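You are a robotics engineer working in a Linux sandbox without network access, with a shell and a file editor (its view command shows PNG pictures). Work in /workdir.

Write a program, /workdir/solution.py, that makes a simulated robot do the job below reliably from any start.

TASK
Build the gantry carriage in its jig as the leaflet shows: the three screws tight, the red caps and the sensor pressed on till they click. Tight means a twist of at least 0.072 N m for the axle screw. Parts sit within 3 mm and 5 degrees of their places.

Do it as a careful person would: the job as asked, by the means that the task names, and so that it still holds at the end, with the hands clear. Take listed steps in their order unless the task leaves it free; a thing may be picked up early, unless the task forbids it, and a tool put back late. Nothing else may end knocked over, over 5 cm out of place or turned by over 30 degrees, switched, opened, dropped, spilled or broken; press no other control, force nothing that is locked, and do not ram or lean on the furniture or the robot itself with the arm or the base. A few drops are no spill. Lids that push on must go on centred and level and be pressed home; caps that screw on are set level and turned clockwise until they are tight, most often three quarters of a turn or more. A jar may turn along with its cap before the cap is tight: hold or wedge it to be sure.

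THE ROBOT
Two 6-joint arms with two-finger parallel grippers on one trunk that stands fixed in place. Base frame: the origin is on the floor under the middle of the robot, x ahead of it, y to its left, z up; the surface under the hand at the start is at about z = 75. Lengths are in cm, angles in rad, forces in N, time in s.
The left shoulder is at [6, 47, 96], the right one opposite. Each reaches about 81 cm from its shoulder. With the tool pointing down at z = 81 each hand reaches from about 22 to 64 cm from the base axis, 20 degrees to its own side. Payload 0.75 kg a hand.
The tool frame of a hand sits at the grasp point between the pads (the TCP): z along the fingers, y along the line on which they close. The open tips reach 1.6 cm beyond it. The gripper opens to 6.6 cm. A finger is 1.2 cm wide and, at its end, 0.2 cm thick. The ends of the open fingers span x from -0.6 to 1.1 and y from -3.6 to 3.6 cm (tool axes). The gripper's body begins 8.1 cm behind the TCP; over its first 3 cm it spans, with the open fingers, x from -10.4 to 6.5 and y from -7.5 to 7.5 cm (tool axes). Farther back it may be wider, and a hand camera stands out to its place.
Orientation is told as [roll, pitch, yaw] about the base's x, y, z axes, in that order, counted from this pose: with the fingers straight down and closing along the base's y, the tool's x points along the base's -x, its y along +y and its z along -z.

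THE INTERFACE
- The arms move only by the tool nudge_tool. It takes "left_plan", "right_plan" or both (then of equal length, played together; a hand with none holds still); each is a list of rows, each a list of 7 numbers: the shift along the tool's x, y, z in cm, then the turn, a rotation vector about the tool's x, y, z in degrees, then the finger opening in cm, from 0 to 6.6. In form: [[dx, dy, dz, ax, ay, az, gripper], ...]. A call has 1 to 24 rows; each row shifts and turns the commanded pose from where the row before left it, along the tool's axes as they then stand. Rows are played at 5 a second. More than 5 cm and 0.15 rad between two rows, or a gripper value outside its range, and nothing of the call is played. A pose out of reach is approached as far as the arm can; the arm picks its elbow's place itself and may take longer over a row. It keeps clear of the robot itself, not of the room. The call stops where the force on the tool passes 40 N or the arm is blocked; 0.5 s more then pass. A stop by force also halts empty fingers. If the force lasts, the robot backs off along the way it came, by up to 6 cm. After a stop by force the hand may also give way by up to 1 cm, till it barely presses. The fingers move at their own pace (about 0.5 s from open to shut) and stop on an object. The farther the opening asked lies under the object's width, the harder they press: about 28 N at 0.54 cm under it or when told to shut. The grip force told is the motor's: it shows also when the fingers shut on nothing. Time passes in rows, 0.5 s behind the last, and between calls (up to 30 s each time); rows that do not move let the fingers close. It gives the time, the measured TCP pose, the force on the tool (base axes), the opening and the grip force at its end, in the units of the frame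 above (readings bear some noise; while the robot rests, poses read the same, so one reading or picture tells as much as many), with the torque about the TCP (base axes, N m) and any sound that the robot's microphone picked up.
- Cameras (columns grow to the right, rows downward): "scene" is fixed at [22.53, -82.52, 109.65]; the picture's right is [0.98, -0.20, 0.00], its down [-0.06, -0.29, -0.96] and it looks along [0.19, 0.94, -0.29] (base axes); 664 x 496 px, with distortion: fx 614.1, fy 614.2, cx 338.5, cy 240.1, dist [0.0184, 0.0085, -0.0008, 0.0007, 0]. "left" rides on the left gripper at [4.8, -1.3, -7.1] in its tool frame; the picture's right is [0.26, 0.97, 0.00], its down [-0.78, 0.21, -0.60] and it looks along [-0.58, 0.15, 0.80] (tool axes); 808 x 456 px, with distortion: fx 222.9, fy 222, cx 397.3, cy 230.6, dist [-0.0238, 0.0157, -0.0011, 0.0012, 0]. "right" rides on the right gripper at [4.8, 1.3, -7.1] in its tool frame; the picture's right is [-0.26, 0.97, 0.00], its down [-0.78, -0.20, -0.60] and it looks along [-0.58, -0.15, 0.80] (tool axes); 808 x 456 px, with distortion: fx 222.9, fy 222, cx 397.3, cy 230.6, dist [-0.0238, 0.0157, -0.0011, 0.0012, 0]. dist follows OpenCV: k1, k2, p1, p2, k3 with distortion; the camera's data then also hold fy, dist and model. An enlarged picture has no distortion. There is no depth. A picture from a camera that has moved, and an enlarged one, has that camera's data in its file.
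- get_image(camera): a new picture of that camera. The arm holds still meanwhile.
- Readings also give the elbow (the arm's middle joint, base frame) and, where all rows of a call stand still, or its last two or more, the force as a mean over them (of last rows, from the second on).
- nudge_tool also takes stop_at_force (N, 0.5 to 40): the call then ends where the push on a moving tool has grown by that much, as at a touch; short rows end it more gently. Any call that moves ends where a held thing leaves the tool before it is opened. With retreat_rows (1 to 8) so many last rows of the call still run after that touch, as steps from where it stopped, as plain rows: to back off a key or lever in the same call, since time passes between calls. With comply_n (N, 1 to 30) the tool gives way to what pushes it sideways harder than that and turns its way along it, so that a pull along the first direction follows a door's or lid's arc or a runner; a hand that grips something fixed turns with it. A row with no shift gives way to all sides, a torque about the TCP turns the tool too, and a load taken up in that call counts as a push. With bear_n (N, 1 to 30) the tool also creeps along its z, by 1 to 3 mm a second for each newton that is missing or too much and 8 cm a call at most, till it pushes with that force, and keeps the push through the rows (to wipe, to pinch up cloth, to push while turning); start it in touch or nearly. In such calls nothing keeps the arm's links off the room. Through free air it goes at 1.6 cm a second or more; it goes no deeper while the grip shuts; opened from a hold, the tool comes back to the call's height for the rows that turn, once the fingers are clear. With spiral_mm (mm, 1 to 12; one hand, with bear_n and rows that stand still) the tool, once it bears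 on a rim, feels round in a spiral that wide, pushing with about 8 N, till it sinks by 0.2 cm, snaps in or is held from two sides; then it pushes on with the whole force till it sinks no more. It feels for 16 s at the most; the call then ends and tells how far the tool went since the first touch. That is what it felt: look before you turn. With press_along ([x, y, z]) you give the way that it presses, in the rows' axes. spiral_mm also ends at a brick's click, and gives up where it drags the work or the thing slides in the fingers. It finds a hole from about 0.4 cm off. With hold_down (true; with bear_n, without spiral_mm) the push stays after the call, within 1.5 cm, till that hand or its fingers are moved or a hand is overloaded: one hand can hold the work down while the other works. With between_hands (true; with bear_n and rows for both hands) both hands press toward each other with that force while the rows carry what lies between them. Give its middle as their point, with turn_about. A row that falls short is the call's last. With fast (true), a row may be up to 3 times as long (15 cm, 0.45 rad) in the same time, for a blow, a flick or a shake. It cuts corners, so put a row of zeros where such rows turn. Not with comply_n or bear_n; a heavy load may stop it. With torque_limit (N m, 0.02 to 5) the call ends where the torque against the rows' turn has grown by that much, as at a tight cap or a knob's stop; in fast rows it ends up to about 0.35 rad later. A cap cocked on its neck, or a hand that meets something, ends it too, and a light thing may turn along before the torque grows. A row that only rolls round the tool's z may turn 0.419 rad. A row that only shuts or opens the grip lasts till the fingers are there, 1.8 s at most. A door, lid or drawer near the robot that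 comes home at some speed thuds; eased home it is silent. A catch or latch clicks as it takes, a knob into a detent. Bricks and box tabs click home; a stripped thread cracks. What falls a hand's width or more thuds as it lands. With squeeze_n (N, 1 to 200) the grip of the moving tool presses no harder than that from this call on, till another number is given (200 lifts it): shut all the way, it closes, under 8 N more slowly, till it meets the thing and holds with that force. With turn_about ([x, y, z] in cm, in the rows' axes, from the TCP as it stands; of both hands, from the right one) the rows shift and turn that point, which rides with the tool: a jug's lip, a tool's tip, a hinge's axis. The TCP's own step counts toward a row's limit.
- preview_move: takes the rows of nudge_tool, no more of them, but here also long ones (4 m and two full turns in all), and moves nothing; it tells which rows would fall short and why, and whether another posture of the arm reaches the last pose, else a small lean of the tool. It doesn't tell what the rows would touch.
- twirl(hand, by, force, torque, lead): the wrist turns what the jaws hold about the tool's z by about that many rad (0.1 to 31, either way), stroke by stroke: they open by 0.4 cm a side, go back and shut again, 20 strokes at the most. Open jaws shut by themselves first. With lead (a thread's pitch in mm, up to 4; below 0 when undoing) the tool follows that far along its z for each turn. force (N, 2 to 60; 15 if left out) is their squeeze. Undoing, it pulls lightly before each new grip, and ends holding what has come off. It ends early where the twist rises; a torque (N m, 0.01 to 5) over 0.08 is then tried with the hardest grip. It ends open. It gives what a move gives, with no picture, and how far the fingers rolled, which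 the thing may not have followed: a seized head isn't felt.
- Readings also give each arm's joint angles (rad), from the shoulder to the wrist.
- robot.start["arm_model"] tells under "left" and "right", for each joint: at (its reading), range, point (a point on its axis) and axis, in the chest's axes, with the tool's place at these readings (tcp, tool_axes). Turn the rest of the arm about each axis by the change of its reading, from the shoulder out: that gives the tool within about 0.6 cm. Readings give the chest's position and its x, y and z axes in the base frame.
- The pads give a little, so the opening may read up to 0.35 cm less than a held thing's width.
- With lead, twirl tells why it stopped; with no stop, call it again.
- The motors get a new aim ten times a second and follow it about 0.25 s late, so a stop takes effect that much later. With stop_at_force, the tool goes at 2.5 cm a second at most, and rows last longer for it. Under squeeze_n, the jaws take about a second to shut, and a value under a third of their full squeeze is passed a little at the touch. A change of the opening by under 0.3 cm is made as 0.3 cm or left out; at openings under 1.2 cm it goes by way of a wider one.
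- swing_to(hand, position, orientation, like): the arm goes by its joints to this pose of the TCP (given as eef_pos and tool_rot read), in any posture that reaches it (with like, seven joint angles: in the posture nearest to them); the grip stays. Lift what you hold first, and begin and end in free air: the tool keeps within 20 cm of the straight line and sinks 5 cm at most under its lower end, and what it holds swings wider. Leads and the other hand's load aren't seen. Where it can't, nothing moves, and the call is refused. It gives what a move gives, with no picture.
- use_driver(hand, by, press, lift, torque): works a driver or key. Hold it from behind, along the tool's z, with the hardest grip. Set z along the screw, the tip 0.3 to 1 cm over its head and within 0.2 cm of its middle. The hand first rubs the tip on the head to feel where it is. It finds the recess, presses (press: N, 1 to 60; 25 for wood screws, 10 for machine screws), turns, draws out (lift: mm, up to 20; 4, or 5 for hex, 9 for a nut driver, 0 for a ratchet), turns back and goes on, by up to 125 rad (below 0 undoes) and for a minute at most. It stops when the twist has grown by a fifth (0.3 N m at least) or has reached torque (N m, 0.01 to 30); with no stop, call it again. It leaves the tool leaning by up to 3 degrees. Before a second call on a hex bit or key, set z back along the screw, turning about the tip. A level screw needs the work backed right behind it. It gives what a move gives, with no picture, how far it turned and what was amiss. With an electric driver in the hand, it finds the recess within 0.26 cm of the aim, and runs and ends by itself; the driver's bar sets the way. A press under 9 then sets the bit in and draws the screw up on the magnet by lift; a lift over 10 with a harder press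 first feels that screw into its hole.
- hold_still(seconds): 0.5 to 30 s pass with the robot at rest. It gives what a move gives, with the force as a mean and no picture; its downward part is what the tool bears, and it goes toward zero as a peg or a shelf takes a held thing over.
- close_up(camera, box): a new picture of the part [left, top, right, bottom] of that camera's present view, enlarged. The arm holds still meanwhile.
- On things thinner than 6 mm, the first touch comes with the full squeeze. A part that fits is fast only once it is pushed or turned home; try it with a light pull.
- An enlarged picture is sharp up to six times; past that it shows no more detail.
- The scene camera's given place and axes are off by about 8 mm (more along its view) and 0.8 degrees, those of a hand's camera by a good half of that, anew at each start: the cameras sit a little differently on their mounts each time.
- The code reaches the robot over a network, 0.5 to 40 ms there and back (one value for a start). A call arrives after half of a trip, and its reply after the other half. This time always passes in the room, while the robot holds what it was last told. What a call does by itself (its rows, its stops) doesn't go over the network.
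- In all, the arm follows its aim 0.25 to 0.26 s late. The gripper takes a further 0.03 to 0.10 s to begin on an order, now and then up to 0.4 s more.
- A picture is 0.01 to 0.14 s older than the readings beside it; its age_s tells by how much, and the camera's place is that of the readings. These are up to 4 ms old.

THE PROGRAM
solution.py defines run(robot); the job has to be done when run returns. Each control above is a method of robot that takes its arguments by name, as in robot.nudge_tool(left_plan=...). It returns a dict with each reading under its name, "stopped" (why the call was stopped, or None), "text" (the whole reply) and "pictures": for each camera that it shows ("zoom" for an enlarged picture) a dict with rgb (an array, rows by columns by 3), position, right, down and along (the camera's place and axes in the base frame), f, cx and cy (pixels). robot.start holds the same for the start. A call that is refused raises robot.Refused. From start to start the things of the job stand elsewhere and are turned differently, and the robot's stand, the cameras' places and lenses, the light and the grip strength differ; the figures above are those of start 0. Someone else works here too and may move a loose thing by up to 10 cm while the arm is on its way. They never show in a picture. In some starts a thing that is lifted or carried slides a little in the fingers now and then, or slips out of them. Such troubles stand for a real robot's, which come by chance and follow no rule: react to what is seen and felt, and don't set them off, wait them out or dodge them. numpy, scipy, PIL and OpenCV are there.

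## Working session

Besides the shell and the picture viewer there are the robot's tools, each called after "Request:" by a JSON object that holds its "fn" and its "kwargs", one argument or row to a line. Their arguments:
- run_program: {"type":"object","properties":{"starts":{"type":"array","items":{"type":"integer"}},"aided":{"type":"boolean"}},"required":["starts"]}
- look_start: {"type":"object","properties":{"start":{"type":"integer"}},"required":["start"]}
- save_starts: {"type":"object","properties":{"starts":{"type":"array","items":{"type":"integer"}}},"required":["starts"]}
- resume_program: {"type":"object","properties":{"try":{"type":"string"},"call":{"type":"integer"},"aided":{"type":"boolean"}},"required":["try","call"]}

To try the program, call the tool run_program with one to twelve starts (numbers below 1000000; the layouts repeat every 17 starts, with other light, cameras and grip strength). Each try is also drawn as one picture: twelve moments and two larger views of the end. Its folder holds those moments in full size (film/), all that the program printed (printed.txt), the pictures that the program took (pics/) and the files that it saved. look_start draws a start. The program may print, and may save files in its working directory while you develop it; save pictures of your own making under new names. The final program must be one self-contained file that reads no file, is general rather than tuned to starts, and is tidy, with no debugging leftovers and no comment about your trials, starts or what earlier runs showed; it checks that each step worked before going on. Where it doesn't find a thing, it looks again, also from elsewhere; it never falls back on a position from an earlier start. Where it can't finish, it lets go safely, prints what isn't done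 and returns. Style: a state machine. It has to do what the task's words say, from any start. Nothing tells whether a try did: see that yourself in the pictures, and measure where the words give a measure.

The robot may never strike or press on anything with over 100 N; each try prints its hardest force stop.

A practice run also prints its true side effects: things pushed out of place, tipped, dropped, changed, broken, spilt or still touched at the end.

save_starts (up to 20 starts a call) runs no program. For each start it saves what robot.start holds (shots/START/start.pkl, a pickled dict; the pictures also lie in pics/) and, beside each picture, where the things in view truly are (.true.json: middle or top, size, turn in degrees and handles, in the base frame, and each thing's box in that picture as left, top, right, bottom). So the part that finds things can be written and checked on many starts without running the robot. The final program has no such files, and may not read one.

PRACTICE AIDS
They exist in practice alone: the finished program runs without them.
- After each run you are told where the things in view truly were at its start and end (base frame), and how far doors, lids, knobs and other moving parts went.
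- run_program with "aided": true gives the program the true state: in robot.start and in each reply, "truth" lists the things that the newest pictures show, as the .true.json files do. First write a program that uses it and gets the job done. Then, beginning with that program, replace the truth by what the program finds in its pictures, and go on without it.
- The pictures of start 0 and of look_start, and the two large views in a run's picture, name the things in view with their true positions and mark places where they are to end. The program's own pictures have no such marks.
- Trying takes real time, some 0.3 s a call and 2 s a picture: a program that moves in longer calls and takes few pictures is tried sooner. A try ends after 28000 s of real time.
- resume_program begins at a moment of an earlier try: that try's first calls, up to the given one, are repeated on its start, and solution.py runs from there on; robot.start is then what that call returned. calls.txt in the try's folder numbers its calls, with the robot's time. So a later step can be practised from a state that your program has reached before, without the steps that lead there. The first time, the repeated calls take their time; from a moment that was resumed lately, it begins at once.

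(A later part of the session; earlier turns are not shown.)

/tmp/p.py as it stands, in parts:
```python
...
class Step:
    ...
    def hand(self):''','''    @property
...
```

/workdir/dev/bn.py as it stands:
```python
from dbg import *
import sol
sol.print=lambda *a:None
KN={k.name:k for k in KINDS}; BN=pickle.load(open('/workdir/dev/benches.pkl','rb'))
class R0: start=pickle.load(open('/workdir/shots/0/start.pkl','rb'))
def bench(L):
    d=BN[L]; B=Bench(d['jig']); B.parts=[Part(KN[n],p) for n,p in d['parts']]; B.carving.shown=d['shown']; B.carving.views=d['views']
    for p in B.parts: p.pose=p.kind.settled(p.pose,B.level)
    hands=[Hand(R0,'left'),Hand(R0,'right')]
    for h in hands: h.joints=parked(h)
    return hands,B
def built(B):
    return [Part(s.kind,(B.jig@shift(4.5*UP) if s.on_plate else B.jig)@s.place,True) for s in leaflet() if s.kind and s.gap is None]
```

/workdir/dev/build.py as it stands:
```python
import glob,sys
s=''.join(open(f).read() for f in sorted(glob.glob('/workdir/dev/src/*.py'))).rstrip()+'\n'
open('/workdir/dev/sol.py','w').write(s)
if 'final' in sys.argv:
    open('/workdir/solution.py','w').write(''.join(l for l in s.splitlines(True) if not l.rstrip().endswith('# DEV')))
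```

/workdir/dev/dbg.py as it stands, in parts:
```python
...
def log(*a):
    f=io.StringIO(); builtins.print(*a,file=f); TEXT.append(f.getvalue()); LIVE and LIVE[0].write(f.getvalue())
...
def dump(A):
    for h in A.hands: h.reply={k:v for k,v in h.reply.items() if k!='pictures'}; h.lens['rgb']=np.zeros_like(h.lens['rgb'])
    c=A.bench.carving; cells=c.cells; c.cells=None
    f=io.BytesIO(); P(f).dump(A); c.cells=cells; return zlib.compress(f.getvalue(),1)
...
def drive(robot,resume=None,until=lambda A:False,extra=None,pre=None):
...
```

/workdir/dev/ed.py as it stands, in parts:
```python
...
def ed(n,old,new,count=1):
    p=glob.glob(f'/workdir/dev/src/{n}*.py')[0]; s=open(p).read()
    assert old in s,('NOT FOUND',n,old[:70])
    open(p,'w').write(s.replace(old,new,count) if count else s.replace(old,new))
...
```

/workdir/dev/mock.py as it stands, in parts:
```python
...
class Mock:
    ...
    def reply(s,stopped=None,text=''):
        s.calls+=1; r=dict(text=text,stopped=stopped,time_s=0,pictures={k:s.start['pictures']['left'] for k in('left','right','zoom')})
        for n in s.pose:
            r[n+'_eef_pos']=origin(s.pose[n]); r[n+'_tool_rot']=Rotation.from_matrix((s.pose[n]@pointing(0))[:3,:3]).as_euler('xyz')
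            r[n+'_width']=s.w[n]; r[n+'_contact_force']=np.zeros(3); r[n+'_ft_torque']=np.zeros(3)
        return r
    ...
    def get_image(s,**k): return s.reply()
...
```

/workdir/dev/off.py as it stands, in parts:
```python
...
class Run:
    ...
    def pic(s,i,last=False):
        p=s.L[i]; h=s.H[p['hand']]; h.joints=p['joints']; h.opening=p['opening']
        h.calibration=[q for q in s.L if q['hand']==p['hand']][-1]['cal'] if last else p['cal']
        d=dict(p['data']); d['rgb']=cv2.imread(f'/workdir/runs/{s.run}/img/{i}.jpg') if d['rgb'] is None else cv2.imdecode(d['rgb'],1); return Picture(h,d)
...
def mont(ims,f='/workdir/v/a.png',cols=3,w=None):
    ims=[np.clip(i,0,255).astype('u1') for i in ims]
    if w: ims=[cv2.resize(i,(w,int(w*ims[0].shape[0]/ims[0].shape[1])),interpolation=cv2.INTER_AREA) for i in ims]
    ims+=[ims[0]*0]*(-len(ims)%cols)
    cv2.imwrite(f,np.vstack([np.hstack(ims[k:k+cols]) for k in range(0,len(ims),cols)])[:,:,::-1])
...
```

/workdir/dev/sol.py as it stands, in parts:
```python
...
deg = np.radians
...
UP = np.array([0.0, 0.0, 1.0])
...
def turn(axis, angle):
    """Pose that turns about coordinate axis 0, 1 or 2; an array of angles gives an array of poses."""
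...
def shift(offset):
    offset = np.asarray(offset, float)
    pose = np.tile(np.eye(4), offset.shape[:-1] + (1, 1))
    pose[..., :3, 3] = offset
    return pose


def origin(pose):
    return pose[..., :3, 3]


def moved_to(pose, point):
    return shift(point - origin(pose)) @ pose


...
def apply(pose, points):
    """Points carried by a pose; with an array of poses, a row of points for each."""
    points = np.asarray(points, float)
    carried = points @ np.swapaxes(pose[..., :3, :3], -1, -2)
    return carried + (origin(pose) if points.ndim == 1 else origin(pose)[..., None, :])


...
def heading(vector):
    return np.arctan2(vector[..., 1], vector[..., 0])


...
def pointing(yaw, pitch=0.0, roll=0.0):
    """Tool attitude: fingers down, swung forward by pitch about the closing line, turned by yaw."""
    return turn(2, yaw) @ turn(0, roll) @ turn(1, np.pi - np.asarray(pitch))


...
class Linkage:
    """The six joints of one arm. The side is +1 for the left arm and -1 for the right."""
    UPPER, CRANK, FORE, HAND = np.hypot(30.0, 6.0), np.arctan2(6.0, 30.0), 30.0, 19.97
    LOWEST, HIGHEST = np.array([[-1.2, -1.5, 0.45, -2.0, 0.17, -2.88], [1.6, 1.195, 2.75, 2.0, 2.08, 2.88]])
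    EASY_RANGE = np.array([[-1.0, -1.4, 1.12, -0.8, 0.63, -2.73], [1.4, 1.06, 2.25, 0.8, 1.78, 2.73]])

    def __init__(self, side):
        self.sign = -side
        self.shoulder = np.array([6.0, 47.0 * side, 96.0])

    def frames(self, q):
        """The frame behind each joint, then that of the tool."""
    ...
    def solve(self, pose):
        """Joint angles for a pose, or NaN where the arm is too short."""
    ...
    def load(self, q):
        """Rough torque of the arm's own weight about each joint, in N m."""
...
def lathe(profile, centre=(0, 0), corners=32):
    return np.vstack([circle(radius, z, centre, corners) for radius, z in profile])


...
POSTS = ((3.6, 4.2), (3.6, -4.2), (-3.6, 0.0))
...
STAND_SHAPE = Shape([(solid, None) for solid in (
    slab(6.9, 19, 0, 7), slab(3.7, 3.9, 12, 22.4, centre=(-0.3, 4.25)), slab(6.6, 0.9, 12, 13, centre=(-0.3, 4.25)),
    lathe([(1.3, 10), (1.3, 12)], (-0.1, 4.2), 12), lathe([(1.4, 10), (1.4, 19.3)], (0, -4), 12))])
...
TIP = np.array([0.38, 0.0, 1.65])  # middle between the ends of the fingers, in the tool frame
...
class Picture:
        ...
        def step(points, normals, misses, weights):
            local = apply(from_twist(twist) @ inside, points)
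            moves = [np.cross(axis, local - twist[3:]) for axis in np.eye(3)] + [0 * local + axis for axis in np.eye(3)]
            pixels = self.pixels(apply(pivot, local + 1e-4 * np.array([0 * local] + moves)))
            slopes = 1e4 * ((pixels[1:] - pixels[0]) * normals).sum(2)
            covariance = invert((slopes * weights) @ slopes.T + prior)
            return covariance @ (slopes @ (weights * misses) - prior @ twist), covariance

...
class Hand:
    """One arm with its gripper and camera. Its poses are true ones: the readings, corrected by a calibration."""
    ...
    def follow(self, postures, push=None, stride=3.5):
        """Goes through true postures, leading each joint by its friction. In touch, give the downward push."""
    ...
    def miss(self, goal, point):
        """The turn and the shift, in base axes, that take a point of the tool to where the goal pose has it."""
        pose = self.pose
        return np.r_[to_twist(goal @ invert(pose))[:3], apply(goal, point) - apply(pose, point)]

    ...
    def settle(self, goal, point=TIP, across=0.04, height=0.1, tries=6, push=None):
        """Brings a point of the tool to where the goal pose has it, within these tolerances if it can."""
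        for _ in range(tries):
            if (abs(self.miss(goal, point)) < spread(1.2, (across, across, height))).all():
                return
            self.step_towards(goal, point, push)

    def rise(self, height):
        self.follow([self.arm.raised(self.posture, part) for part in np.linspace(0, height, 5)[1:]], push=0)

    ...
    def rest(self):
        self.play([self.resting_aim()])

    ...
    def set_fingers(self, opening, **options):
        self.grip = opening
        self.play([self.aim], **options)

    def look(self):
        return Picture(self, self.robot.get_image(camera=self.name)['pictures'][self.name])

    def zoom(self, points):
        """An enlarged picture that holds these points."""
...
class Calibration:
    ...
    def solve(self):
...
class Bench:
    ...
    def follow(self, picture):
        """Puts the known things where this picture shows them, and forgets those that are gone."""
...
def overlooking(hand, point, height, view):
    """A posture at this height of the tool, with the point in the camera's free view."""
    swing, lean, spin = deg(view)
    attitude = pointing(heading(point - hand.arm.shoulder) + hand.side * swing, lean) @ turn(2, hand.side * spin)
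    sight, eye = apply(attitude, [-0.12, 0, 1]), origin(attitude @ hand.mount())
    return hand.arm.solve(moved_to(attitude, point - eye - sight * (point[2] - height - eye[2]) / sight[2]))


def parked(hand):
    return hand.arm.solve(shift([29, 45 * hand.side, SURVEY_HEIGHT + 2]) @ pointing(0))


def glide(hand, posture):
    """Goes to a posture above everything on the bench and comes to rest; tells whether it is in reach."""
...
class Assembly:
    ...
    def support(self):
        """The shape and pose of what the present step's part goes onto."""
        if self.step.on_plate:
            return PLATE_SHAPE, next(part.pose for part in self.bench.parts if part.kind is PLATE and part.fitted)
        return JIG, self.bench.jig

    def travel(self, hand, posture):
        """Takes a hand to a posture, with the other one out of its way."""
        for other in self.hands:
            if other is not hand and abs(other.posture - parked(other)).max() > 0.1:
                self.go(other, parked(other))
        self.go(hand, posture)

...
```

Request:
{"fn": "run_program", "kwargs": {
  "starts": [0,5]
}}

```text
start 0: the program ran to its end; ended at 593 s after 529 calls; force stops 0; side effects: none; picture: runs/054_start0/film.png
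truly, at the start (base frame, cm): round spacer middle [55.0, -5.9, 75.5], turned -25.0 degrees; round spacer middle [23.6, 1.4, 75.5], turned 62.0 degrees; hexagon spacer middle [45.6, 23.1, 75.5], turned 127.0 degrees; round spacer middle [52.0, 10.8, 75.5], turned 9.0 degrees; round spacer middle [37.6, 21.7, 75.5], turned -128.0 degrees; hexagon spacer middle [37.7, 13.6, 75.5], turned -111.0 degrees; guide wheel middle [56.5, -0.2, 75.5], turned 72.0 degrees; guide wheel middle [54.5, 32.7, 75.5], turned 161.0 degrees; guide wheel middle [34.5, 42.1, 75.5], turned 52.0 degrees; tool plate middle [28.4, 22.1, 76.6], turned -91.0 degrees; belt idler middle [32.5, -26.4, 75.7], turned -123.0 degrees; belt idler middle [36.9, -11.9, 75.7], turned 161.0 degrees; axle screw middle [49.8, -12.3, 75.3], turned -17.0 degrees; axle screw middle [31.9, -10.8, 75.3], turned 104.0 degrees; axle screw middle [27.5, -23.8, 75.3], turned -41.0 degrees; idler cap middle [46.5, 17.0, 75.5], turned 5.0 degrees
truly, at the end (base frame, cm): round spacer middle [55.0, -5.9, 75.5], turned -25.0 degrees; round spacer middle [23.6, 1.4, 75.5], turned 62.0 degrees; hexagon spacer middle [45.6, 23.1, 75.5], turned 127.0 degrees; round spacer middle [52.0, 10.8, 75.5], turned 9.0 degrees; round spacer middle [37.6, 21.7, 75.5], turned -128.0 degrees; hexagon spacer middle [37.7, 13.6, 75.5], turned -111.0 degrees; guide wheel middle [56.5, -0.2, 75.5], turned 72.0 degrees; guide wheel middle [54.5, 32.7, 75.5], turned 161.0 degrees; guide wheel middle [34.5, 42.1, 75.5], turned 52.0 degrees; tool plate middle [39.4, 0.8, 81.0], turned -90.0 degrees; belt idler middle [32.5, -26.4, 75.7], turned -123.0 degrees; belt idler middle [36.9, -11.9, 75.7], turned 161.0 degrees; axle screw middle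 [35.9, 0.9, 80.1], turned -107.0 degrees; axle screw middle [43.1, -3.4, 80.2], turned -5.0 degrees; axle screw middle [43.1, 5.0, 80.2], turned -67.0 degrees; idler cap middle [46.5, 17.0, 75.5], turned 5.0 degrees
left 3 TAKE_STANCE calls 529 cpu 43 wall 517 recov 0 | NEXT_STEP call 529 t 593.2 w 517

start 5: the program ran to its end; ended at 418 s after 354 calls; force stops 0; side effects: none; picture: runs/054_start5/film.png
truly, at the start (base frame, cm): round spacer middle [54.5, 9.9, 75.5], turned -172.0 degrees; round spacer middle [38.7, 24.0, 75.5], turned 127.0 degrees; hexagon spacer middle [54.7, 28.6, 75.5], turned -93.0 degrees; round spacer middle [33.0, 23.4, 75.5], turned 75.0 degrees; round spacer middle [45.5, 48.4, 75.5], turned 26.0 degrees; hexagon spacer middle [60.6, 11.1, 75.5], turned -15.0 degrees; guide wheel middle [54.6, 22.1, 75.5], turned 176.0 degrees; guide wheel middle [54.6, 41.7, 75.5], turned 96.0 degrees; guide wheel middle [61.5, 46.2, 75.5], turned -10.0 degrees; tool plate middle [43.2, 33.9, 76.6], turned 22.0 degrees; belt idler middle [37.3, -0.9, 75.7], turned 73.0 degrees; belt idler middle [42.3, -2.9, 75.7], turned 56.0 degrees; axle screw middle [38.8, -23.8, 75.3], turned 98.0 degrees; axle screw middle [34.2, -17.0, 75.3], turned 122.0 degrees; axle screw middle [32.0, 13.7, 75.3], turned 82.0 degrees; idler cap middle [27.2, 7.5, 75.5], turned -118.0 degrees
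truly, at the end (base frame, cm): round spacer middle [54.5, 9.9, 75.5], turned -172.0 degrees; round spacer middle [38.7, 24.0, 75.5], turned 127.0 degrees; hexagon spacer middle [54.7, 28.6, 75.5], turned -93.0 degrees; round spacer middle [33.0, 23.4, 75.5], turned 75.0 degrees; round spacer middle [45.5, 48.4, 75.5], turned 26.0 degrees; hexagon spacer middle [60.6, 11.1, 75.5], turned -15.0 degrees; guide wheel middle [54.6, 22.1, 75.5], turned 176.0 degrees; guide wheel middle [54.6, 41.7, 75.5], turned 96.0 degrees; guide wheel middle [61.5, 46.2, 75.5], turned -10.0 degrees; tool plate middle [44.4, 10.9, 81.0], turned -90.0 degrees; belt idler middle [37.3, -0.9, 75.7], turned 73.0 degrees; belt idler middle [42.3, -2.9, 75.7], turned 56.0 degrees; axle screw middle [40.9, 10.8, 80.1], turned -123.0 degrees; axle screw middle [48.1, 6.6, 80.1], turned 28.0 degrees; axle screw middle [48.1, 15.0, 80.2], turned 126.0 degrees; idler cap middle [27.2, 7.5, 75.5], turned -118.0 degrees
left 3 TAKE_STANCE calls 354 cpu 23 wall 386 recov 0 | NEXT_STEP call 354 t 418.4 w 386
```

```bash
cd /workdir/dev; cat > t51.py <<'E'
from bn import *
ims=[]
for L in range(17):
    s=pickle.load(open(f'/workdir/shots/{L}/start.pkl','rb'))['pictures']['scene']
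    p=apply(BN[L]['jig'],[11.7,-23,13])-np.array(s['position']); x=p@s['right']/(p@s['along'])*s['f']+s['cx']; y=p@s['down']/(p@s['along'])*s['f']+s['cy']
    im=np.pad(s['rgb'],((200,200),(200,200),(0,0))); x,y=int(x)+200,int(y)+200
    ims.append(cv2.resize(im[y-120:y+100,x-70:x+70],None,fx=1.8,fy=1.8,interpolation=cv2.INTER_CUBIC))
ims.append(0*ims[0])
cv2.imwrite('/workdir/v/a.png',np.vstack([np.hstack(ims[k:k+6]) for k in (0,6,12)])[:,:,::-1])
E
python3 t51.py
```

```text
(no output)
```

View /workdir/v/a.png

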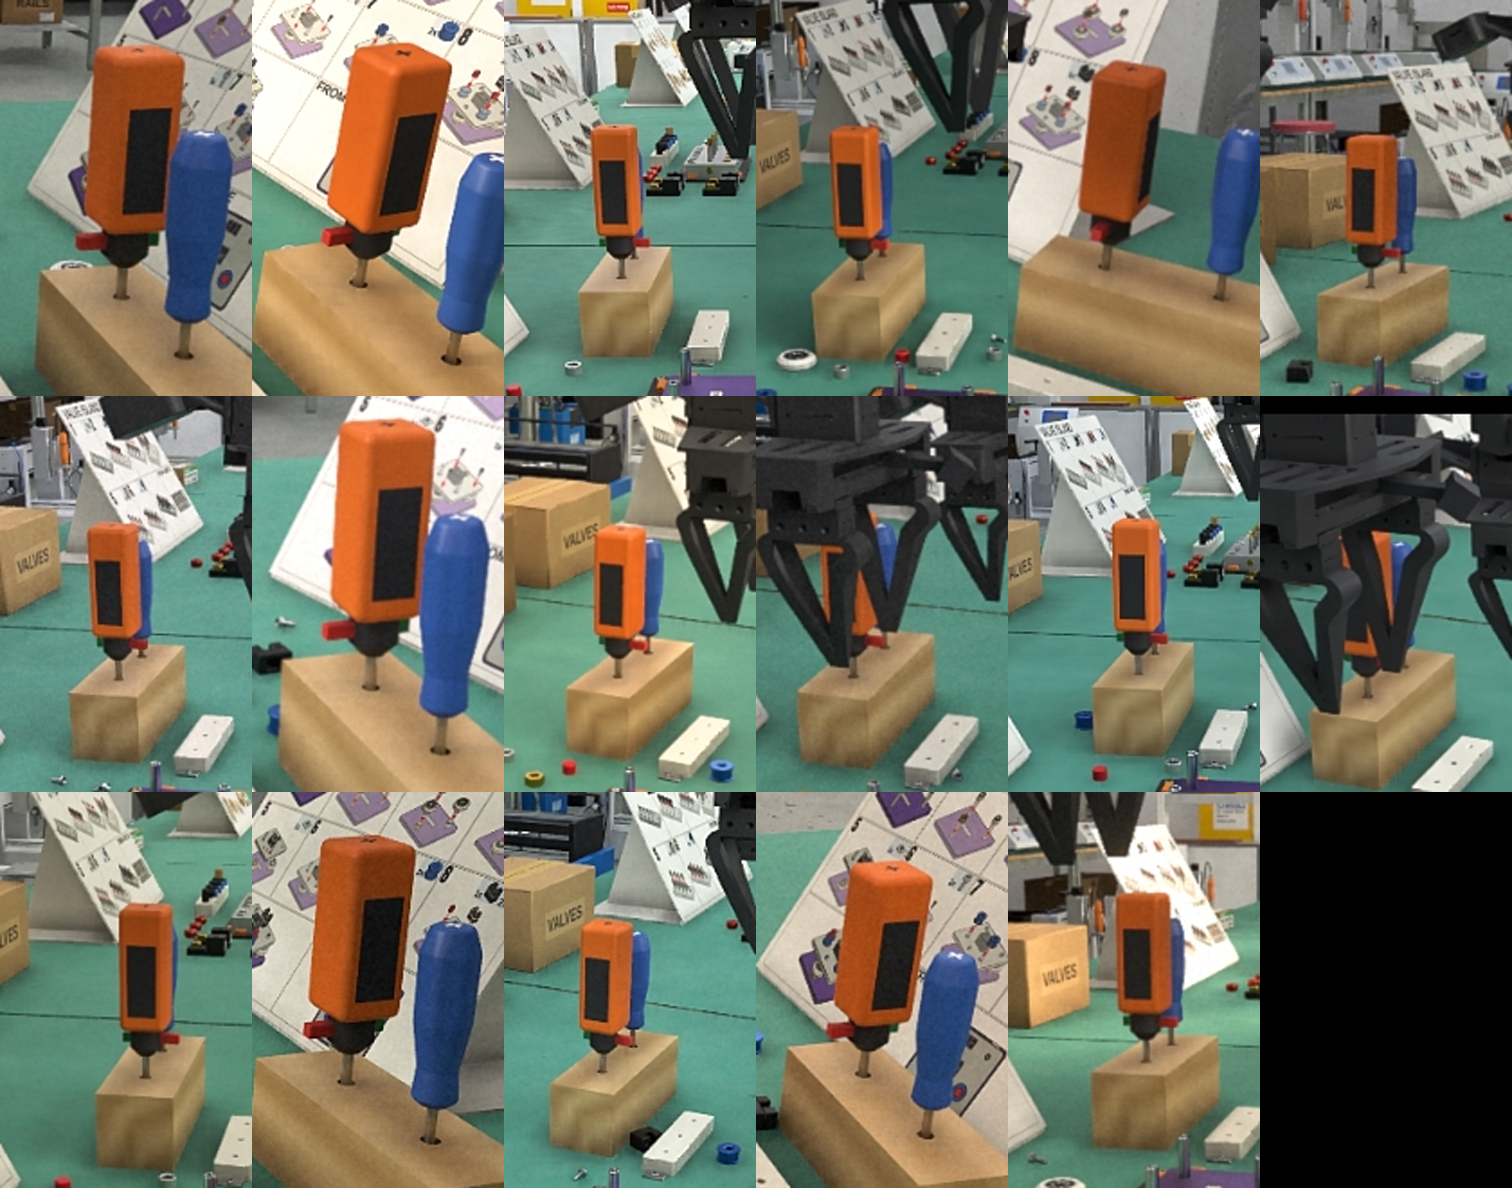

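```bash
cd /workdir/dev; cat > t52.py <<'E'
from bn import *
arm=Linkage(-1)
def tool(p,yaw,pitch=90): return moved_to(pointing(deg(yaw),deg(pitch))@turn(2,np.pi),p)@shift(-TIP+[0,0,0.6])
for L in (10,0,6,3,5):
    j=BN[L]['jig']; holes=apply(j,np.c_[POSTS,np.full(3,5.6)]); drv=apply(j,[11.7,-20.75,0])
    for pitch in (90,80):
        print('L',L,'pitch',pitch,'stand',np.degrees(arm.solve(tool(drv+18*UP,0,pitch))).round(),np.degrees(arm.solve(tool(drv+25*UP,0,pitch))).round())
        for h in holes:
            rad=np.degrees(heading(h-arm.shoulder))
            print('    ',round(rad),[np.degrees(arm.solve(tool(h+15.5*UP,rad-d,pitch))).round().tolist() for d in (15,30)])
print(np.degrees(parked(Hand(R0,'right'))))
E
python3 t52.py
```

```text
L 10 pitch 90 stand [  35.   25.  133. -143.   72.  -13.] [  35.   12.  133. -139.   62.  -22.]
     49 [[57.0, 26.0, 119.0, -152.0, 58.0, -16.0], [64.0, 30.0, 111.0, -127.0, 64.0, -30.0]]
     42 [[53.0, 20.0, 132.0, -152.0, 65.0, -13.0], [61.0, 23.0, 125.0, -127.0, 69.0, -25.0]]
     52 [[63.0, 18.0, 136.0, -151.0, 67.0, -12.0], [71.0, 21.0, 129.0, -127.0, 71.0, -24.0]]
L 10 pitch 80 stand [  35.   18.  133. -138.   57.  -19.] [  35.    6.  131. -130.   47.  -32.]
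     49 [[57.0, 21.0, 118.0, -145.0, 43.0, -23.0], [64.0, 25.0, 110.0, -118.0, 52.0, -39.0]]
     42 [[53.0, 13.0, 131.0, -146.0, 49.0, -19.0], [60.0, 17.0, 124.0, -119.0, 57.0, -34.0]]
     52 [[63.0, 11.0, 135.0, -146.0, 50.0, -19.0], [71.0, 15.0, 128.0, -119.0, 58.0, -32.0]]
L 0 pitch 90 stand [  48.   32.  117. -127.   70.  -24.] [  48.   21.  117. -123.   64.  -34.]
     55 [[62.0, 36.0, 98.0, -150.0, 48.0, -21.0], [67.0, 40.0, 90.0, -125.0, 56.0, -39.0]]
     50 [[58.0, 28.0, 115.0, -152.0, 56.0, -17.0], [65.0, 31.0, 108.0, -127.0, 62.0, -32.0]]
     58 [[67.0, 27.0, 117.0, -152.0, 57.0, -16.0], [73.0, 30.0, 110.0, -127.0, 63.0, -31.0]]
L 0 pitch 80 stand [  48.   26.  117. -120.   58.  -32.] [  48.   16.  116. -113.   53.  -45.]
     55 [[62.0, 32.0, 97.0, -140.0, 35.0, -30.0], [67.0, 36.0, 89.0, -112.0, 46.0, -50.0]]
     50 [[58.0, 23.0, 114.0, -144.0, 42.0, -24.0], [64.0, 27.0, 107.0, -117.0, 51.0, -41.0]]
     58 [[66.0, 22.0, 116.0, -145.0, 43.0, -23.0], [73.0, 26.0, 109.0, -117.0, 52.0, -40.0]]
L 6 pitch 90 stand [  37.   32.  117. -139.   66.  -20.] [  37.   21.  117. -135.   58.  -29.]
     48 [[55.0, 35.0, 100.0, -150.0, 49.0, -20.0], [61.0, 39.0, 92.0, -125.0, 57.0, -38.0]]
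     42 [[51.0, 28.0, 115.0, -152.0, 57.0, -17.0], [57.0, 31.0, 108.0, -127.0, 63.0, -31.0]]
     51 [[59.0, 26.0, 120.0, -152.0, 59.0, -16.0], [66.0, 29.0, 112.0, -127.0, 64.0, -30.0]]
L 6 pitch 80 stand [  37.   26.  117. -132.   52.  -27.] [  37.   16.  115. -124.   45.  -39.]
     48 [[55.0, 31.0, 99.0, -141.0, 36.0, -29.0], [61.0, 35.0, 91.0, -113.0, 47.0, -49.0]]
     42 [[51.0, 23.0, 115.0, -145.0, 42.0, -24.0], [57.0, 27.0, 107.0, -117.0, 51.0, -41.0]]
     51 [[59.0, 20.0, 119.0, -145.0, 44.0, -22.0], [66.0, 24.0, 111.0, -118.0, 53.0, -39.0]]
L 3 pitch 90 stand [  48.   40.   99. -124.   64.  -33.] [  48.   31.   99. -120.   59.  -42.]
     54 [[60.0, 46.0, 77.0, -145.0, 39.0, -28.0], [65.0, 52.0, 67.0, -118.0, 49.0, -51.0]]
     49 [[56.0, 37.0, 97.0, -150.0, 48.0, -21.0], [62.0, 41.0, 89.0, -124.0, 56.0, -39.0]]
     57 [[64.0, 35.0, 100.0, -150.0, 49.0, -20.0], [70.0, 39.0, 92.0, -125.0, 57.0, -38.0]]
L 3 pitch 80 stand [  47.   35.   99. -115.   53.  -41.] [  47.   27.   98. -108.   50.  -53.]
     54 [[60.0, 43.0, 76.0, -130.0, 27.0, -43.0], [65.0, 48.0, 66.0, -102.0, 42.0, -65.0]]
     49 [[56.0, 32.0, 96.0, -140.0, 35.0, -31.0], [62.0, 37.0, 88.0, -112.0, 46.0, -51.0]]
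     57 [[64.0, 31.0, 99.0, -141.0, 36.0, -29.0], [70.0, 35.0, 91.0, -113.0, 47.0, -49.0]]
L 5 pitch 90 stand [  53.   44.   89. -118.   64.  -40.] [  53.   36.   89. -114.   60.  -49.]
     56 [[62.0, 54.0, 62.0, -139.0, 33.0, -36.0], [67.0, 61.0, 48.0, -111.0, 44.0, -62.0]]
     53 [[59.0, 42.0, 87.0, -148.0, 43.0, -25.0], [64.0, 46.0, 77.0, -122.0, 52.0, -45.0]]
     60 [[66.0, 41.0, 88.0, -148.0, 44.0, -24.0], [72.0, 46.0, 79.0, -122.0, 52.0, -44.0]]
L 5 pitch 80 stand [  53.   40.   89. -107.   55.  -49.] [  53.   32.   87. -101.   53.  -60.]
     56 [[62.0, 51.0, 61.0, -117.0, 23.0, -58.0], [67.0, 58.0, 46.0, -91.0, 40.0, -80.0]]
     53 [[59.0, 38.0, 86.0, -135.0, 31.0, -37.0], [64.0, 43.0, 76.0, -107.0, 43.0, -58.0]]
     60 [[66.0, 37.0, 87.0, -136.0, 31.0, -35.0], [71.0, 42.0, 78.0, -108.0, 44.0, -57.0]]
[  4.97 -24.11 119.58  -0.    84.52   4.97]
```

```bash
cd /workdir/dev; cat ed.py; python3 - <<'E'
from ed import *
ed('10',"[[-1.2, -1.5, 0.45, -2.0, 0.17, -2.88], [1.6, 1.195, 2.75, 2.0, 2.08, 2.88]]","[[-1.2, -1.5, 0.45, -2.88, 0.17, -2.88], [1.6, 1.195, 2.75, 2.88, 2.08, 2.88]]")
E
python3 build.py
cat > x1.py <<'E'
from dbg import *
def level(p,yaw): return moved_to(pointing(yaw,np.pi/2)@turn(2,np.pi),p)@shift(-TIP+[0,0,0.6])
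def save(A,name,cam,box=None):
    r=(A.robot.close_up(camera=cam,box=box)['pictures']['zoom'] if box else A.robot.get_image(camera=cam)['pictures'][cam])
    pickle.dump(r,open(name+'.pkl','wb')); cv2.imwrite(name+'.png',r['rgb'][:,:,::-1])
def scene(A,name,p,half=90):
    s=A.robot.get_image(camera='scene')['pictures']['scene']; p=p-np.array(s['position']); x=p@s['right']/(p@s['along'])*s['f']+s['cx']; y=p@s['down']/(p@s['along'])*s['f']+s['cy']
    save(A,name,'scene',[int(max(x-half*1.33,0)),int(max(y-half,0)),int(min(x+half*1.33,663)),int(min(y+half,495))])
def extra(A):
    h=A.hands[1]; A.hand.rise(2); A.move=None; A.hand=h; B=A.bench
    stand=B.fittings[STAND_SHAPE]; log('stand',origin(stand),origin(B.jig))
    p=apply(stand,[-0.3,4.25,18]); h.grip=6.6
    for back,up in ((11,4),(6,0)):
        A.travel(h,h.arm.solve(level(p+[-back,0,up],0))); log(np.degrees(h.joints),10*h.miss(level(p+[-back,0,up],0),TIP)[3:],h.force)
        h.look(); h.zoom(apply(stand,[-0.3,4.25,0])+lathe([(3,5),(3,16)])); h.zoom(apply(stand,[-0.3,4.25,0])+lathe([(2,7),(2,10)]))
        scene(A,'s%d'%back,p-[0,0,3],110)
E
cat > ../solution.py <<'E'
import sys; sys.path.insert(0,'/workdir/dev')
from dbg import *
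import x1
def run(robot): LIMIT[0]=3000; drive(robot,('054_start0',529),until=lambda A:True,extra=x1.extra)
E
python3 - <<'E'
import pickle
print(sorted(pickle.load(open('/workdir/runs/054_start0/marks.pkl','rb')))[-3:], sorted(pickle.load(open('/workdir/runs/054_start5/marks.pkl','rb')))[-3:])
E
tail -5 ../runs/054_start0/log.txt; tail -2 ../runs/054_start0/calls.txt
```

```text
# tiny patch helper: ed('20', old, new)
import glob
def ed(n,old,new,count=1):
    p=glob.glob(f'/workdir/dev/src/{n}*.py')[0]; s=open(p).read()
    assert old in s,('NOT FOUND',n,old[:70])
    open(p,'w').write(s.replace(old,new,count) if count else s.replace(old,new))
def cut(n,start,end,new):
    p=glob.glob(f'/workdir/dev/src/{n}*.py')[0]; s=open(p).read()
    a=s.index(start); b=s.index(end,a+1) if end else len(s)
    open(p,'w').write(s[:a]+new+s[b:])
[512, 528, 529] [333, 353, 354]
      twist 0.10 angle 5.4 0.79 [ 1.69  0.76 -1.53]
      pic #150
    head 0.89 [ 0.18  0.04 -0.2 ]
STEP_DONE call 528 t 591.8 w 517 
NEXT_STEP call 529 t 593.2 w 517 
528 591.8 s close_up
529 593.2 s nudge_tool
```

Request:
{"fn": "resume_program", "kwargs": {
  "try": "054_start0",
  "call": 529
}}

```text
start 0: the program ran to its end; ended at 612 s after 19 calls; force stops 0; side effects: none; picture: runs/055_start0/film.png
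truly, at the start (base frame, cm): round spacer middle [55.0, -5.9, 75.5], turned -25.0 degrees; round spacer middle [23.6, 1.4, 75.5], turned 62.0 degrees; hexagon spacer middle [45.6, 23.1, 75.5], turned 127.0 degrees; round spacer middle [52.0, 10.8, 75.5], turned 9.0 degrees; round spacer middle [37.6, 21.7, 75.5], turned -128.0 degrees; hexagon spacer middle [37.7, 13.6, 75.5], turned -111.0 degrees; guide wheel middle [56.5, -0.2, 75.5], turned 72.0 degrees; guide wheel middle [54.5, 32.7, 75.5], turned 161.0 degrees; guide wheel middle [34.5, 42.1, 75.5], turned 52.0 degrees; tool plate middle [28.4, 22.1, 76.6], turned -91.0 degrees; belt idler middle [32.5, -26.4, 75.7], turned -123.0 degrees; belt idler middle [36.9, -11.9, 75.7], turned 161.0 degrees; axle screw middle [49.8, -12.3, 75.3], turned -17.0 degrees; axle screw middle [31.9, -10.8, 75.3], turned 104.0 degrees; axle screw middle [27.5, -23.8, 75.3], turned -41.0 degrees; idler cap middle [46.5, 17.0, 75.5], turned 5.0 degrees
truly, at the end (base frame, cm): round spacer middle [55.0, -5.9, 75.5], turned -25.0 degrees; round spacer middle [23.6, 1.4, 75.5], turned 62.0 degrees; hexagon spacer middle [45.6, 23.1, 75.5], turned 127.0 degrees; round spacer middle [52.0, 10.8, 75.5], turned 9.0 degrees; round spacer middle [37.6, 21.7, 75.5], turned -128.0 degrees; hexagon spacer middle [37.7, 13.6, 75.5], turned -111.0 degrees; guide wheel middle [56.5, -0.2, 75.5], turned 72.0 degrees; guide wheel middle [54.5, 32.7, 75.5], turned 161.0 degrees; guide wheel middle [34.5, 42.1, 75.5], turned 52.0 degrees; tool plate middle [39.4, 0.8, 81.0], turned -90.0 degrees; belt idler middle [32.5, -26.4, 75.7], turned -123.0 degrees; belt idler middle [36.9, -11.9, 75.7], turned 161.0 degrees; axle screw middle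 [43.1, -3.4, 80.2], turned -5.0 degrees; axle screw middle [43.1, 5.0, 80.2], turned -67.0 degrees; idler cap middle [46.5, 17.0, 75.5], turned 5.0 degrees; idler cap middle [35.0, -35.3, 75.5], turned 151.0 degrees
left 8 NEXT_STEP calls 548 cpu 2 wall 431 recov 0 | pic #5
```

```bash
cd /workdir/dev; cat ../runs/055_start0/log.txt; python3 - <<'E'
from off import *
R=Run('055_start0'); ims=[]
for i in range(6):
    p=R.pic(i); ims.append(p.data['rgb'])
ims+=[cv2.resize(cv2.imread(f'/workdir/runs/055_start0/s{b}.png')[:,:,::-1],(808,456)) for b in (11,6)]
mont([ims[k] for k in (0,3,1,4,2,5,6,7)],cols=2)
E
```

```text
EXTRA call 529
stand [ 51.28 -24.32  75.13] [39.41  0.74 75.13]
      way [[36.0, 1.0, 87.0], [29.0, 45.0, 103.0], [29.0, 45.0, 103.0]] 3.5
      way [[29.0, -45.0, 103.0], [39.0, -20.0, 97.0], [39.0, -20.0, 97.0]] 3.5
[  65.95   18.85  131.57 -116.18   78.2   -28.41] [ 2.74 -0.25 -2.27] [-0.5  0.3  0.6]
      pic #0
      pic #1
      pic #2
      way [[39.0, -20.0, 97.0], [44.0, -20.0, 93.0], [44.0, -20.0, 93.0]] 3.5
[  57.53   29.27  125.22 -124.57   76.65  -22.87] [-0.29 -0.18 -0.78] [-0.1 -1.4  0.2]
      pic #3
      pic #4
      pic #5
```

View /workdir/v/a.png

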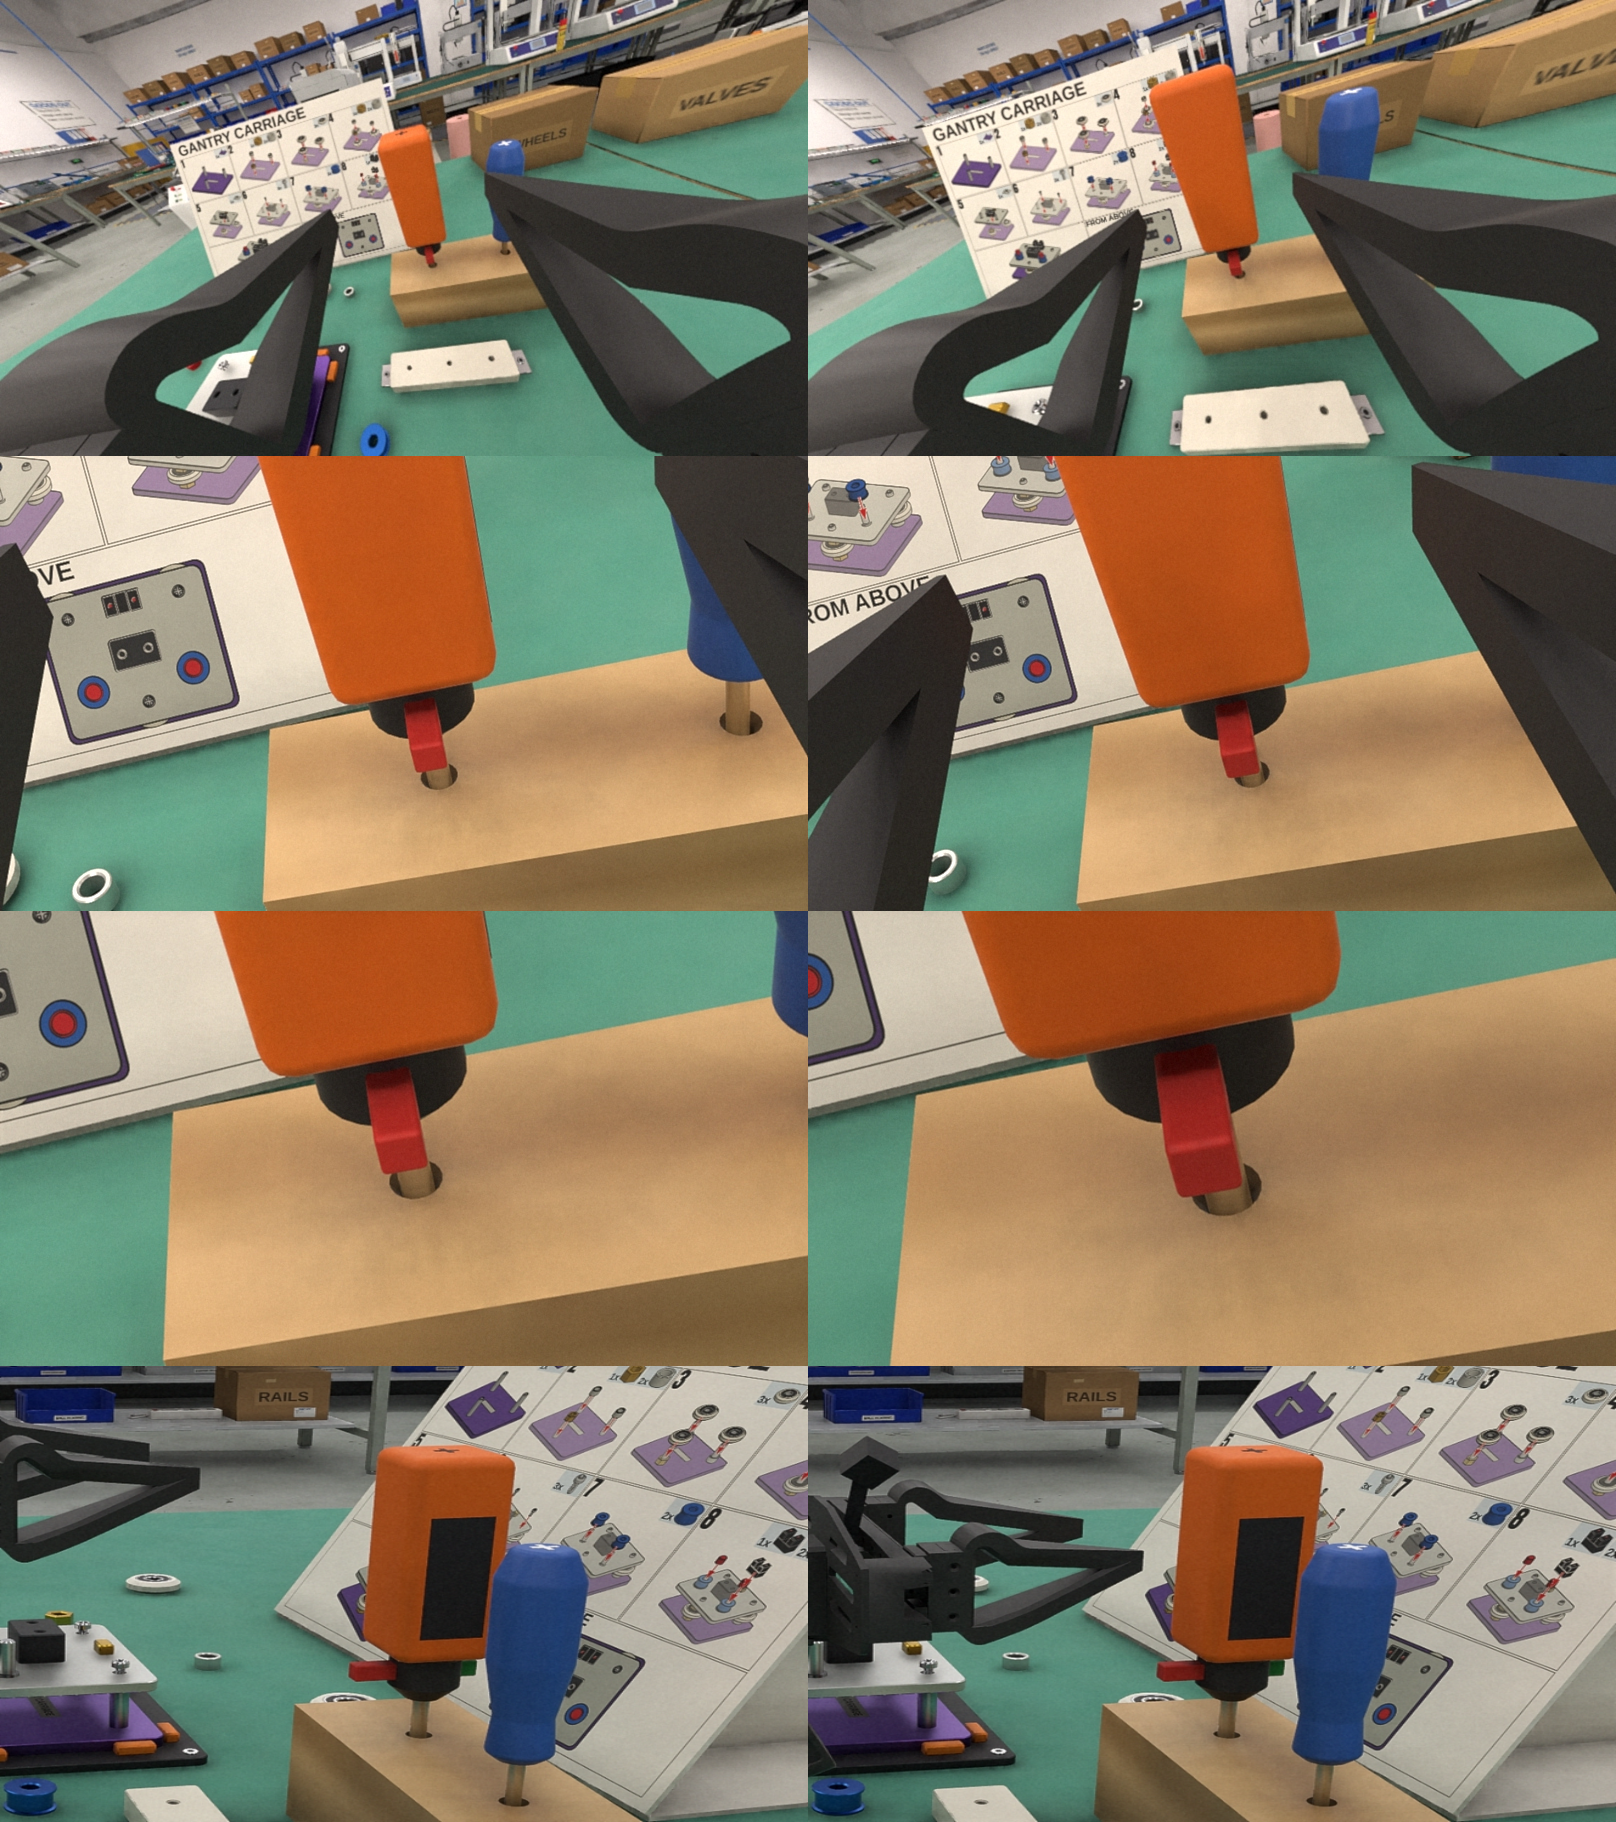

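```bash
cd /workdir/dev; cat > x2.py <<'E'
from x1 import *
def extra(A):
    h=A.hands[1]; A.hand.rise(2); A.move=None; A.hand=h; B=A.bench
    stand=B.fittings[STAND_SHAPE]
    p=apply(stand,[-0.1,4.25,17]); h.grip=6.6
    A.travel(h,h.arm.solve(level(p+[-6,0,0],0)))
    h.follow(h.arm.solve(np.array([level(p+[-b,0,0],0) for b in (4,2,0)]))); h.settle(level(p,0),across=.1,height=.2); h.rest()
    h.look(); scene(A,'s0',p-[0,0,3],110); log(h.force)
    h.set_fingers(0.); log('opening',h.opening,h.force,h.reply['right_grip_force']); h.look(); scene(A,'s1',p-[0,0,3],110)
    for up in (2,4,6,8):
        h.follow(h.arm.solve(np.array([level(p+[0,0,up-k],0) for k in (1,0)])),push=0); log(up,h.opening,h.force,10*h.miss(level(p+[0,0,up],0),TIP)[3:])
    h.rest(); h.look(); h.zoom(p+lathe([(2.5,-9),(2.5,-4)])); h.zoom(p+lathe([(1,-8),(1,-5)])); scene(A,'s2',p+[0,0,3],130); scene(A,'s3',p-[0,0,6],42)
    log(A.robot.hold_still(seconds=1)['text'])
    hole=apply(A.support[1] if A.step.on_plate else B.jig@shift(4.5*UP),[*POSTS[1],0]); yaw=heading(hole-h.arm.shoulder)-deg(25)
    h.follow(h.arm.solve(np.array([level(p+[0,0,9],0),level(np.r_[hole[:2],p[2]+9],yaw),level(np.r_[hole[:2],p[2]+7],yaw)]))); h.rest()
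    h.look(); h.zoom(hole+lathe([(2.5,0),(2.5,4)])); scene(A,'s4',hole+[0,0,8],120); scene(A,'s5',hole+[0,0,3],42)
    l=A.hands[0]
    for view in ((0,50,0),(40,45,0)):
        if glide(l,overlooking(l,hole+[0,0,4],92,view)): l.look(); l.zoom(hole+lathe([(2,0),(2,8)]))
E
sed -i 's/x1/x2/g' ../solution.py; cat ../solution.py
```

```text
import sys; sys.path.insert(0,'/workdir/dev')
from dbg import *
import x2
def run(robot): LIMIT[0]=3000; drive(robot,('054_start0',529),until=lambda A:True,extra=x2.extra)
```

Request:
{"fn": "resume_program", "kwargs": {
  "try": "054_start0",
  "call": 529
}}

```text
start 0: the program ran to its end; ended at 629 s after 40 calls; force stops 0; side effects: gc tools power is still touched; picture: runs/056_start0/film.png
truly, at the start (base frame, cm): round spacer middle [55.0, -5.9, 75.5], turned -25.0 degrees; round spacer middle [23.6, 1.4, 75.5], turned 62.0 degrees; hexagon spacer middle [45.6, 23.1, 75.5], turned 127.0 degrees; round spacer middle [52.0, 10.8, 75.5], turned 9.0 degrees; round spacer middle [37.6, 21.7, 75.5], turned -128.0 degrees; hexagon spacer middle [37.7, 13.6, 75.5], turned -111.0 degrees; guide wheel middle [56.5, -0.2, 75.5], turned 72.0 degrees; guide wheel middle [54.5, 32.7, 75.5], turned 161.0 degrees; guide wheel middle [34.5, 42.1, 75.5], turned 52.0 degrees; tool plate middle [28.4, 22.1, 76.6], turned -91.0 degrees; belt idler middle [32.5, -26.4, 75.7], turned -123.0 degrees; belt idler middle [36.9, -11.9, 75.7], turned 161.0 degrees; axle screw middle [49.8, -12.3, 75.3], turned -17.0 degrees; axle screw middle [31.9, -10.8, 75.3], turned 104.0 degrees; axle screw middle [27.5, -23.8, 75.3], turned -41.0 degrees; idler cap middle [46.5, 17.0, 75.5], turned 5.0 degrees
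truly, at the end (base frame, cm): round spacer middle [55.0, -5.9, 75.5], turned -25.0 degrees; round spacer middle [23.6, 1.4, 75.5], turned 62.0 degrees; hexagon spacer middle [45.6, 23.1, 75.5], turned 127.0 degrees; round spacer middle [52.0, 10.8, 75.5], turned 9.0 degrees; round spacer middle [37.6, 21.7, 75.5], turned -128.0 degrees; hexagon spacer middle [37.7, 13.6, 75.5], turned -111.0 degrees; guide wheel middle [56.5, -0.2, 75.5], turned 72.0 degrees; guide wheel middle [54.5, 32.7, 75.5], turned 161.0 degrees; guide wheel middle [34.5, 42.1, 75.5], turned 52.0 degrees; tool plate middle [39.4, 0.8, 81.0], turned -90.0 degrees; belt idler middle [32.5, -26.4, 75.7], turned -123.0 degrees; belt idler middle [36.9, -11.9, 75.7], turned 161.0 degrees; axle screw middle [35.9, 0.9, 80.1], turned -107.0 degrees; axle screw middle [43.1, -3.4, 80.2], turned -5.0 degrees; axle screw middle [43.1, 5.0, 80.2], turned -67.0 degrees; idler cap middle [46.5, 17.0, 75.5], turned 5.0 degrees
left 8 NEXT_STEP calls 569 cpu 2 wall 41 recov 0 |  ~~~~~~~~~~~~^^
Refused: it found no way there; nothing moved
```

```bash
cd /workdir/dev; cat ../runs/056_start0/log.txt; python3 - <<'E'
from off import *
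R=Run('056_start0'); ims=[R.pic(i).data['rgb'] for i in range(len(R.L))]
S=[cv2.resize(cv2.imread(f'/workdir/runs/056_start0/s{b}.png')[:,:,::-1],(808,456)) for b in range(6)]
mont([ims[1],S[1],ims[2],ims[3],ims[4],S[2],S[3],ims[5],ims[6],S[4],S[5]]+ims[-1:],cols=3,w=640)
E
```

```text
EXTRA call 529
      way [[36.0, 1.0, 87.0], [29.0, 45.0, 103.0], [29.0, 45.0, 103.0]] 3.5
      way [[29.0, -45.0, 103.0], [39.0, -25.0, 94.0], [44.0, -20.0, 92.0]] 3.5
      step [ 0.01 -0.91 -1.07] [-0.03  0.22 -0.03] None [-0.6 -1.2 -0.6]
      pic #0
[-2.4 -2.2 -0.4]
opening 4.18 [-1.04 -1.3   0.01] 28.0
      pic #1
2 4.18 [  5.8   6.9 -10.6] [-0.49  0.42  7.43]
4 4.18 [ 3.9  5.8 -9.7] [-0.23 -1.18  7.26]
6 4.18 [-0.3  0.4 -8.8] [ 0.05 -0.93  8.61]
8 4.18 [-1.2 -0.7 -9.5] [-0.04  0.76  8.25]
      pic #2
      pic #3
      pic #4
time_s: 621.1
left_eef_pos: [29.24, 45.43, 102.92]
left_tool_rot: [0.016, 0.017, 0.026]
left_contact_force: [-0.6, 0.5, -1.2]
left_mean force: [-0.67, 0.05, -1.28]
left_ft_torque: [0.03, -0.06, 0.0]
left_width: 1.58
left_grip_force: 0.1
left_joint angles: [0.079, -0.398, 0.0, 2.072, -0.014, 1.487, 0.105]
left_elbow: [-0.1, 47.49, 126.01]
right_eef_pos: [49.83, -17.94, 99.03]
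right_tool_rot: [1.799, 1.517, -1.272]
right_contact_force: [-1.4, -1.3, 0.2]
right_mean force: [-1.51, -0.86, -0.32]
right_ft_torque: [-0.06, 0.12, -0.04]
right_width: 4.18
right_grip_force: 28.0
right_joint angles: [0.859, 0.391, 0.0, 2.039, -2.224, 1.103, -0.599]
right_elbow: [17.09, -34.19, 121.51]
chest position: [0.01, 0.01, 96.01]
chest axes: [[1.0, 0.0, -0.0001], [0.0, 1.0, 0.0], [0.0001, 0.0, 1.0]]
      pic #5
      pic #6
      !! 568  ['left hand out of reach, approached as far as the arm can: row 23 (row 23: the arm would meet the other arm; short by 1.1 cm and 0.017 rad)']
l.py", line 761, in anchor
    self.read(self.robot.swing_to(hand=self.name, position=origin(pose).tolist(), orientation=angles.tolist(),
              ~~~~~~~~~~~~~~~~~~~^^^^^^^^^^^^^^^^^^^^^^^^^^^^^^^^^^^^^^^^^^^^^^^^^^^^^^^^^^^^^^^^^^^^^^^^^^^^^
                                  like=np.insert(aim, 2, 0).tolist()))
                                  ^^^^^^^^^^^^^^^^^^^^^^^^^^^^^^^^^^^
  File "/workdir/dev/dbg.py", line 36, in f
    s.calls+=1; t0=time.time(); r=getattr(s.robot,name)(**k); WALL.append((s.calls,name,r.get('time_s',s.time)-s.time,time.time()-t0)); s.time=r.get('time_s',s.time)
                                  ~~~~~~~~~~~~~~~~~~~~~^^^^^
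           ~~~~~~~~~~~~^^
Refused: it found no way there; nothing moved
```

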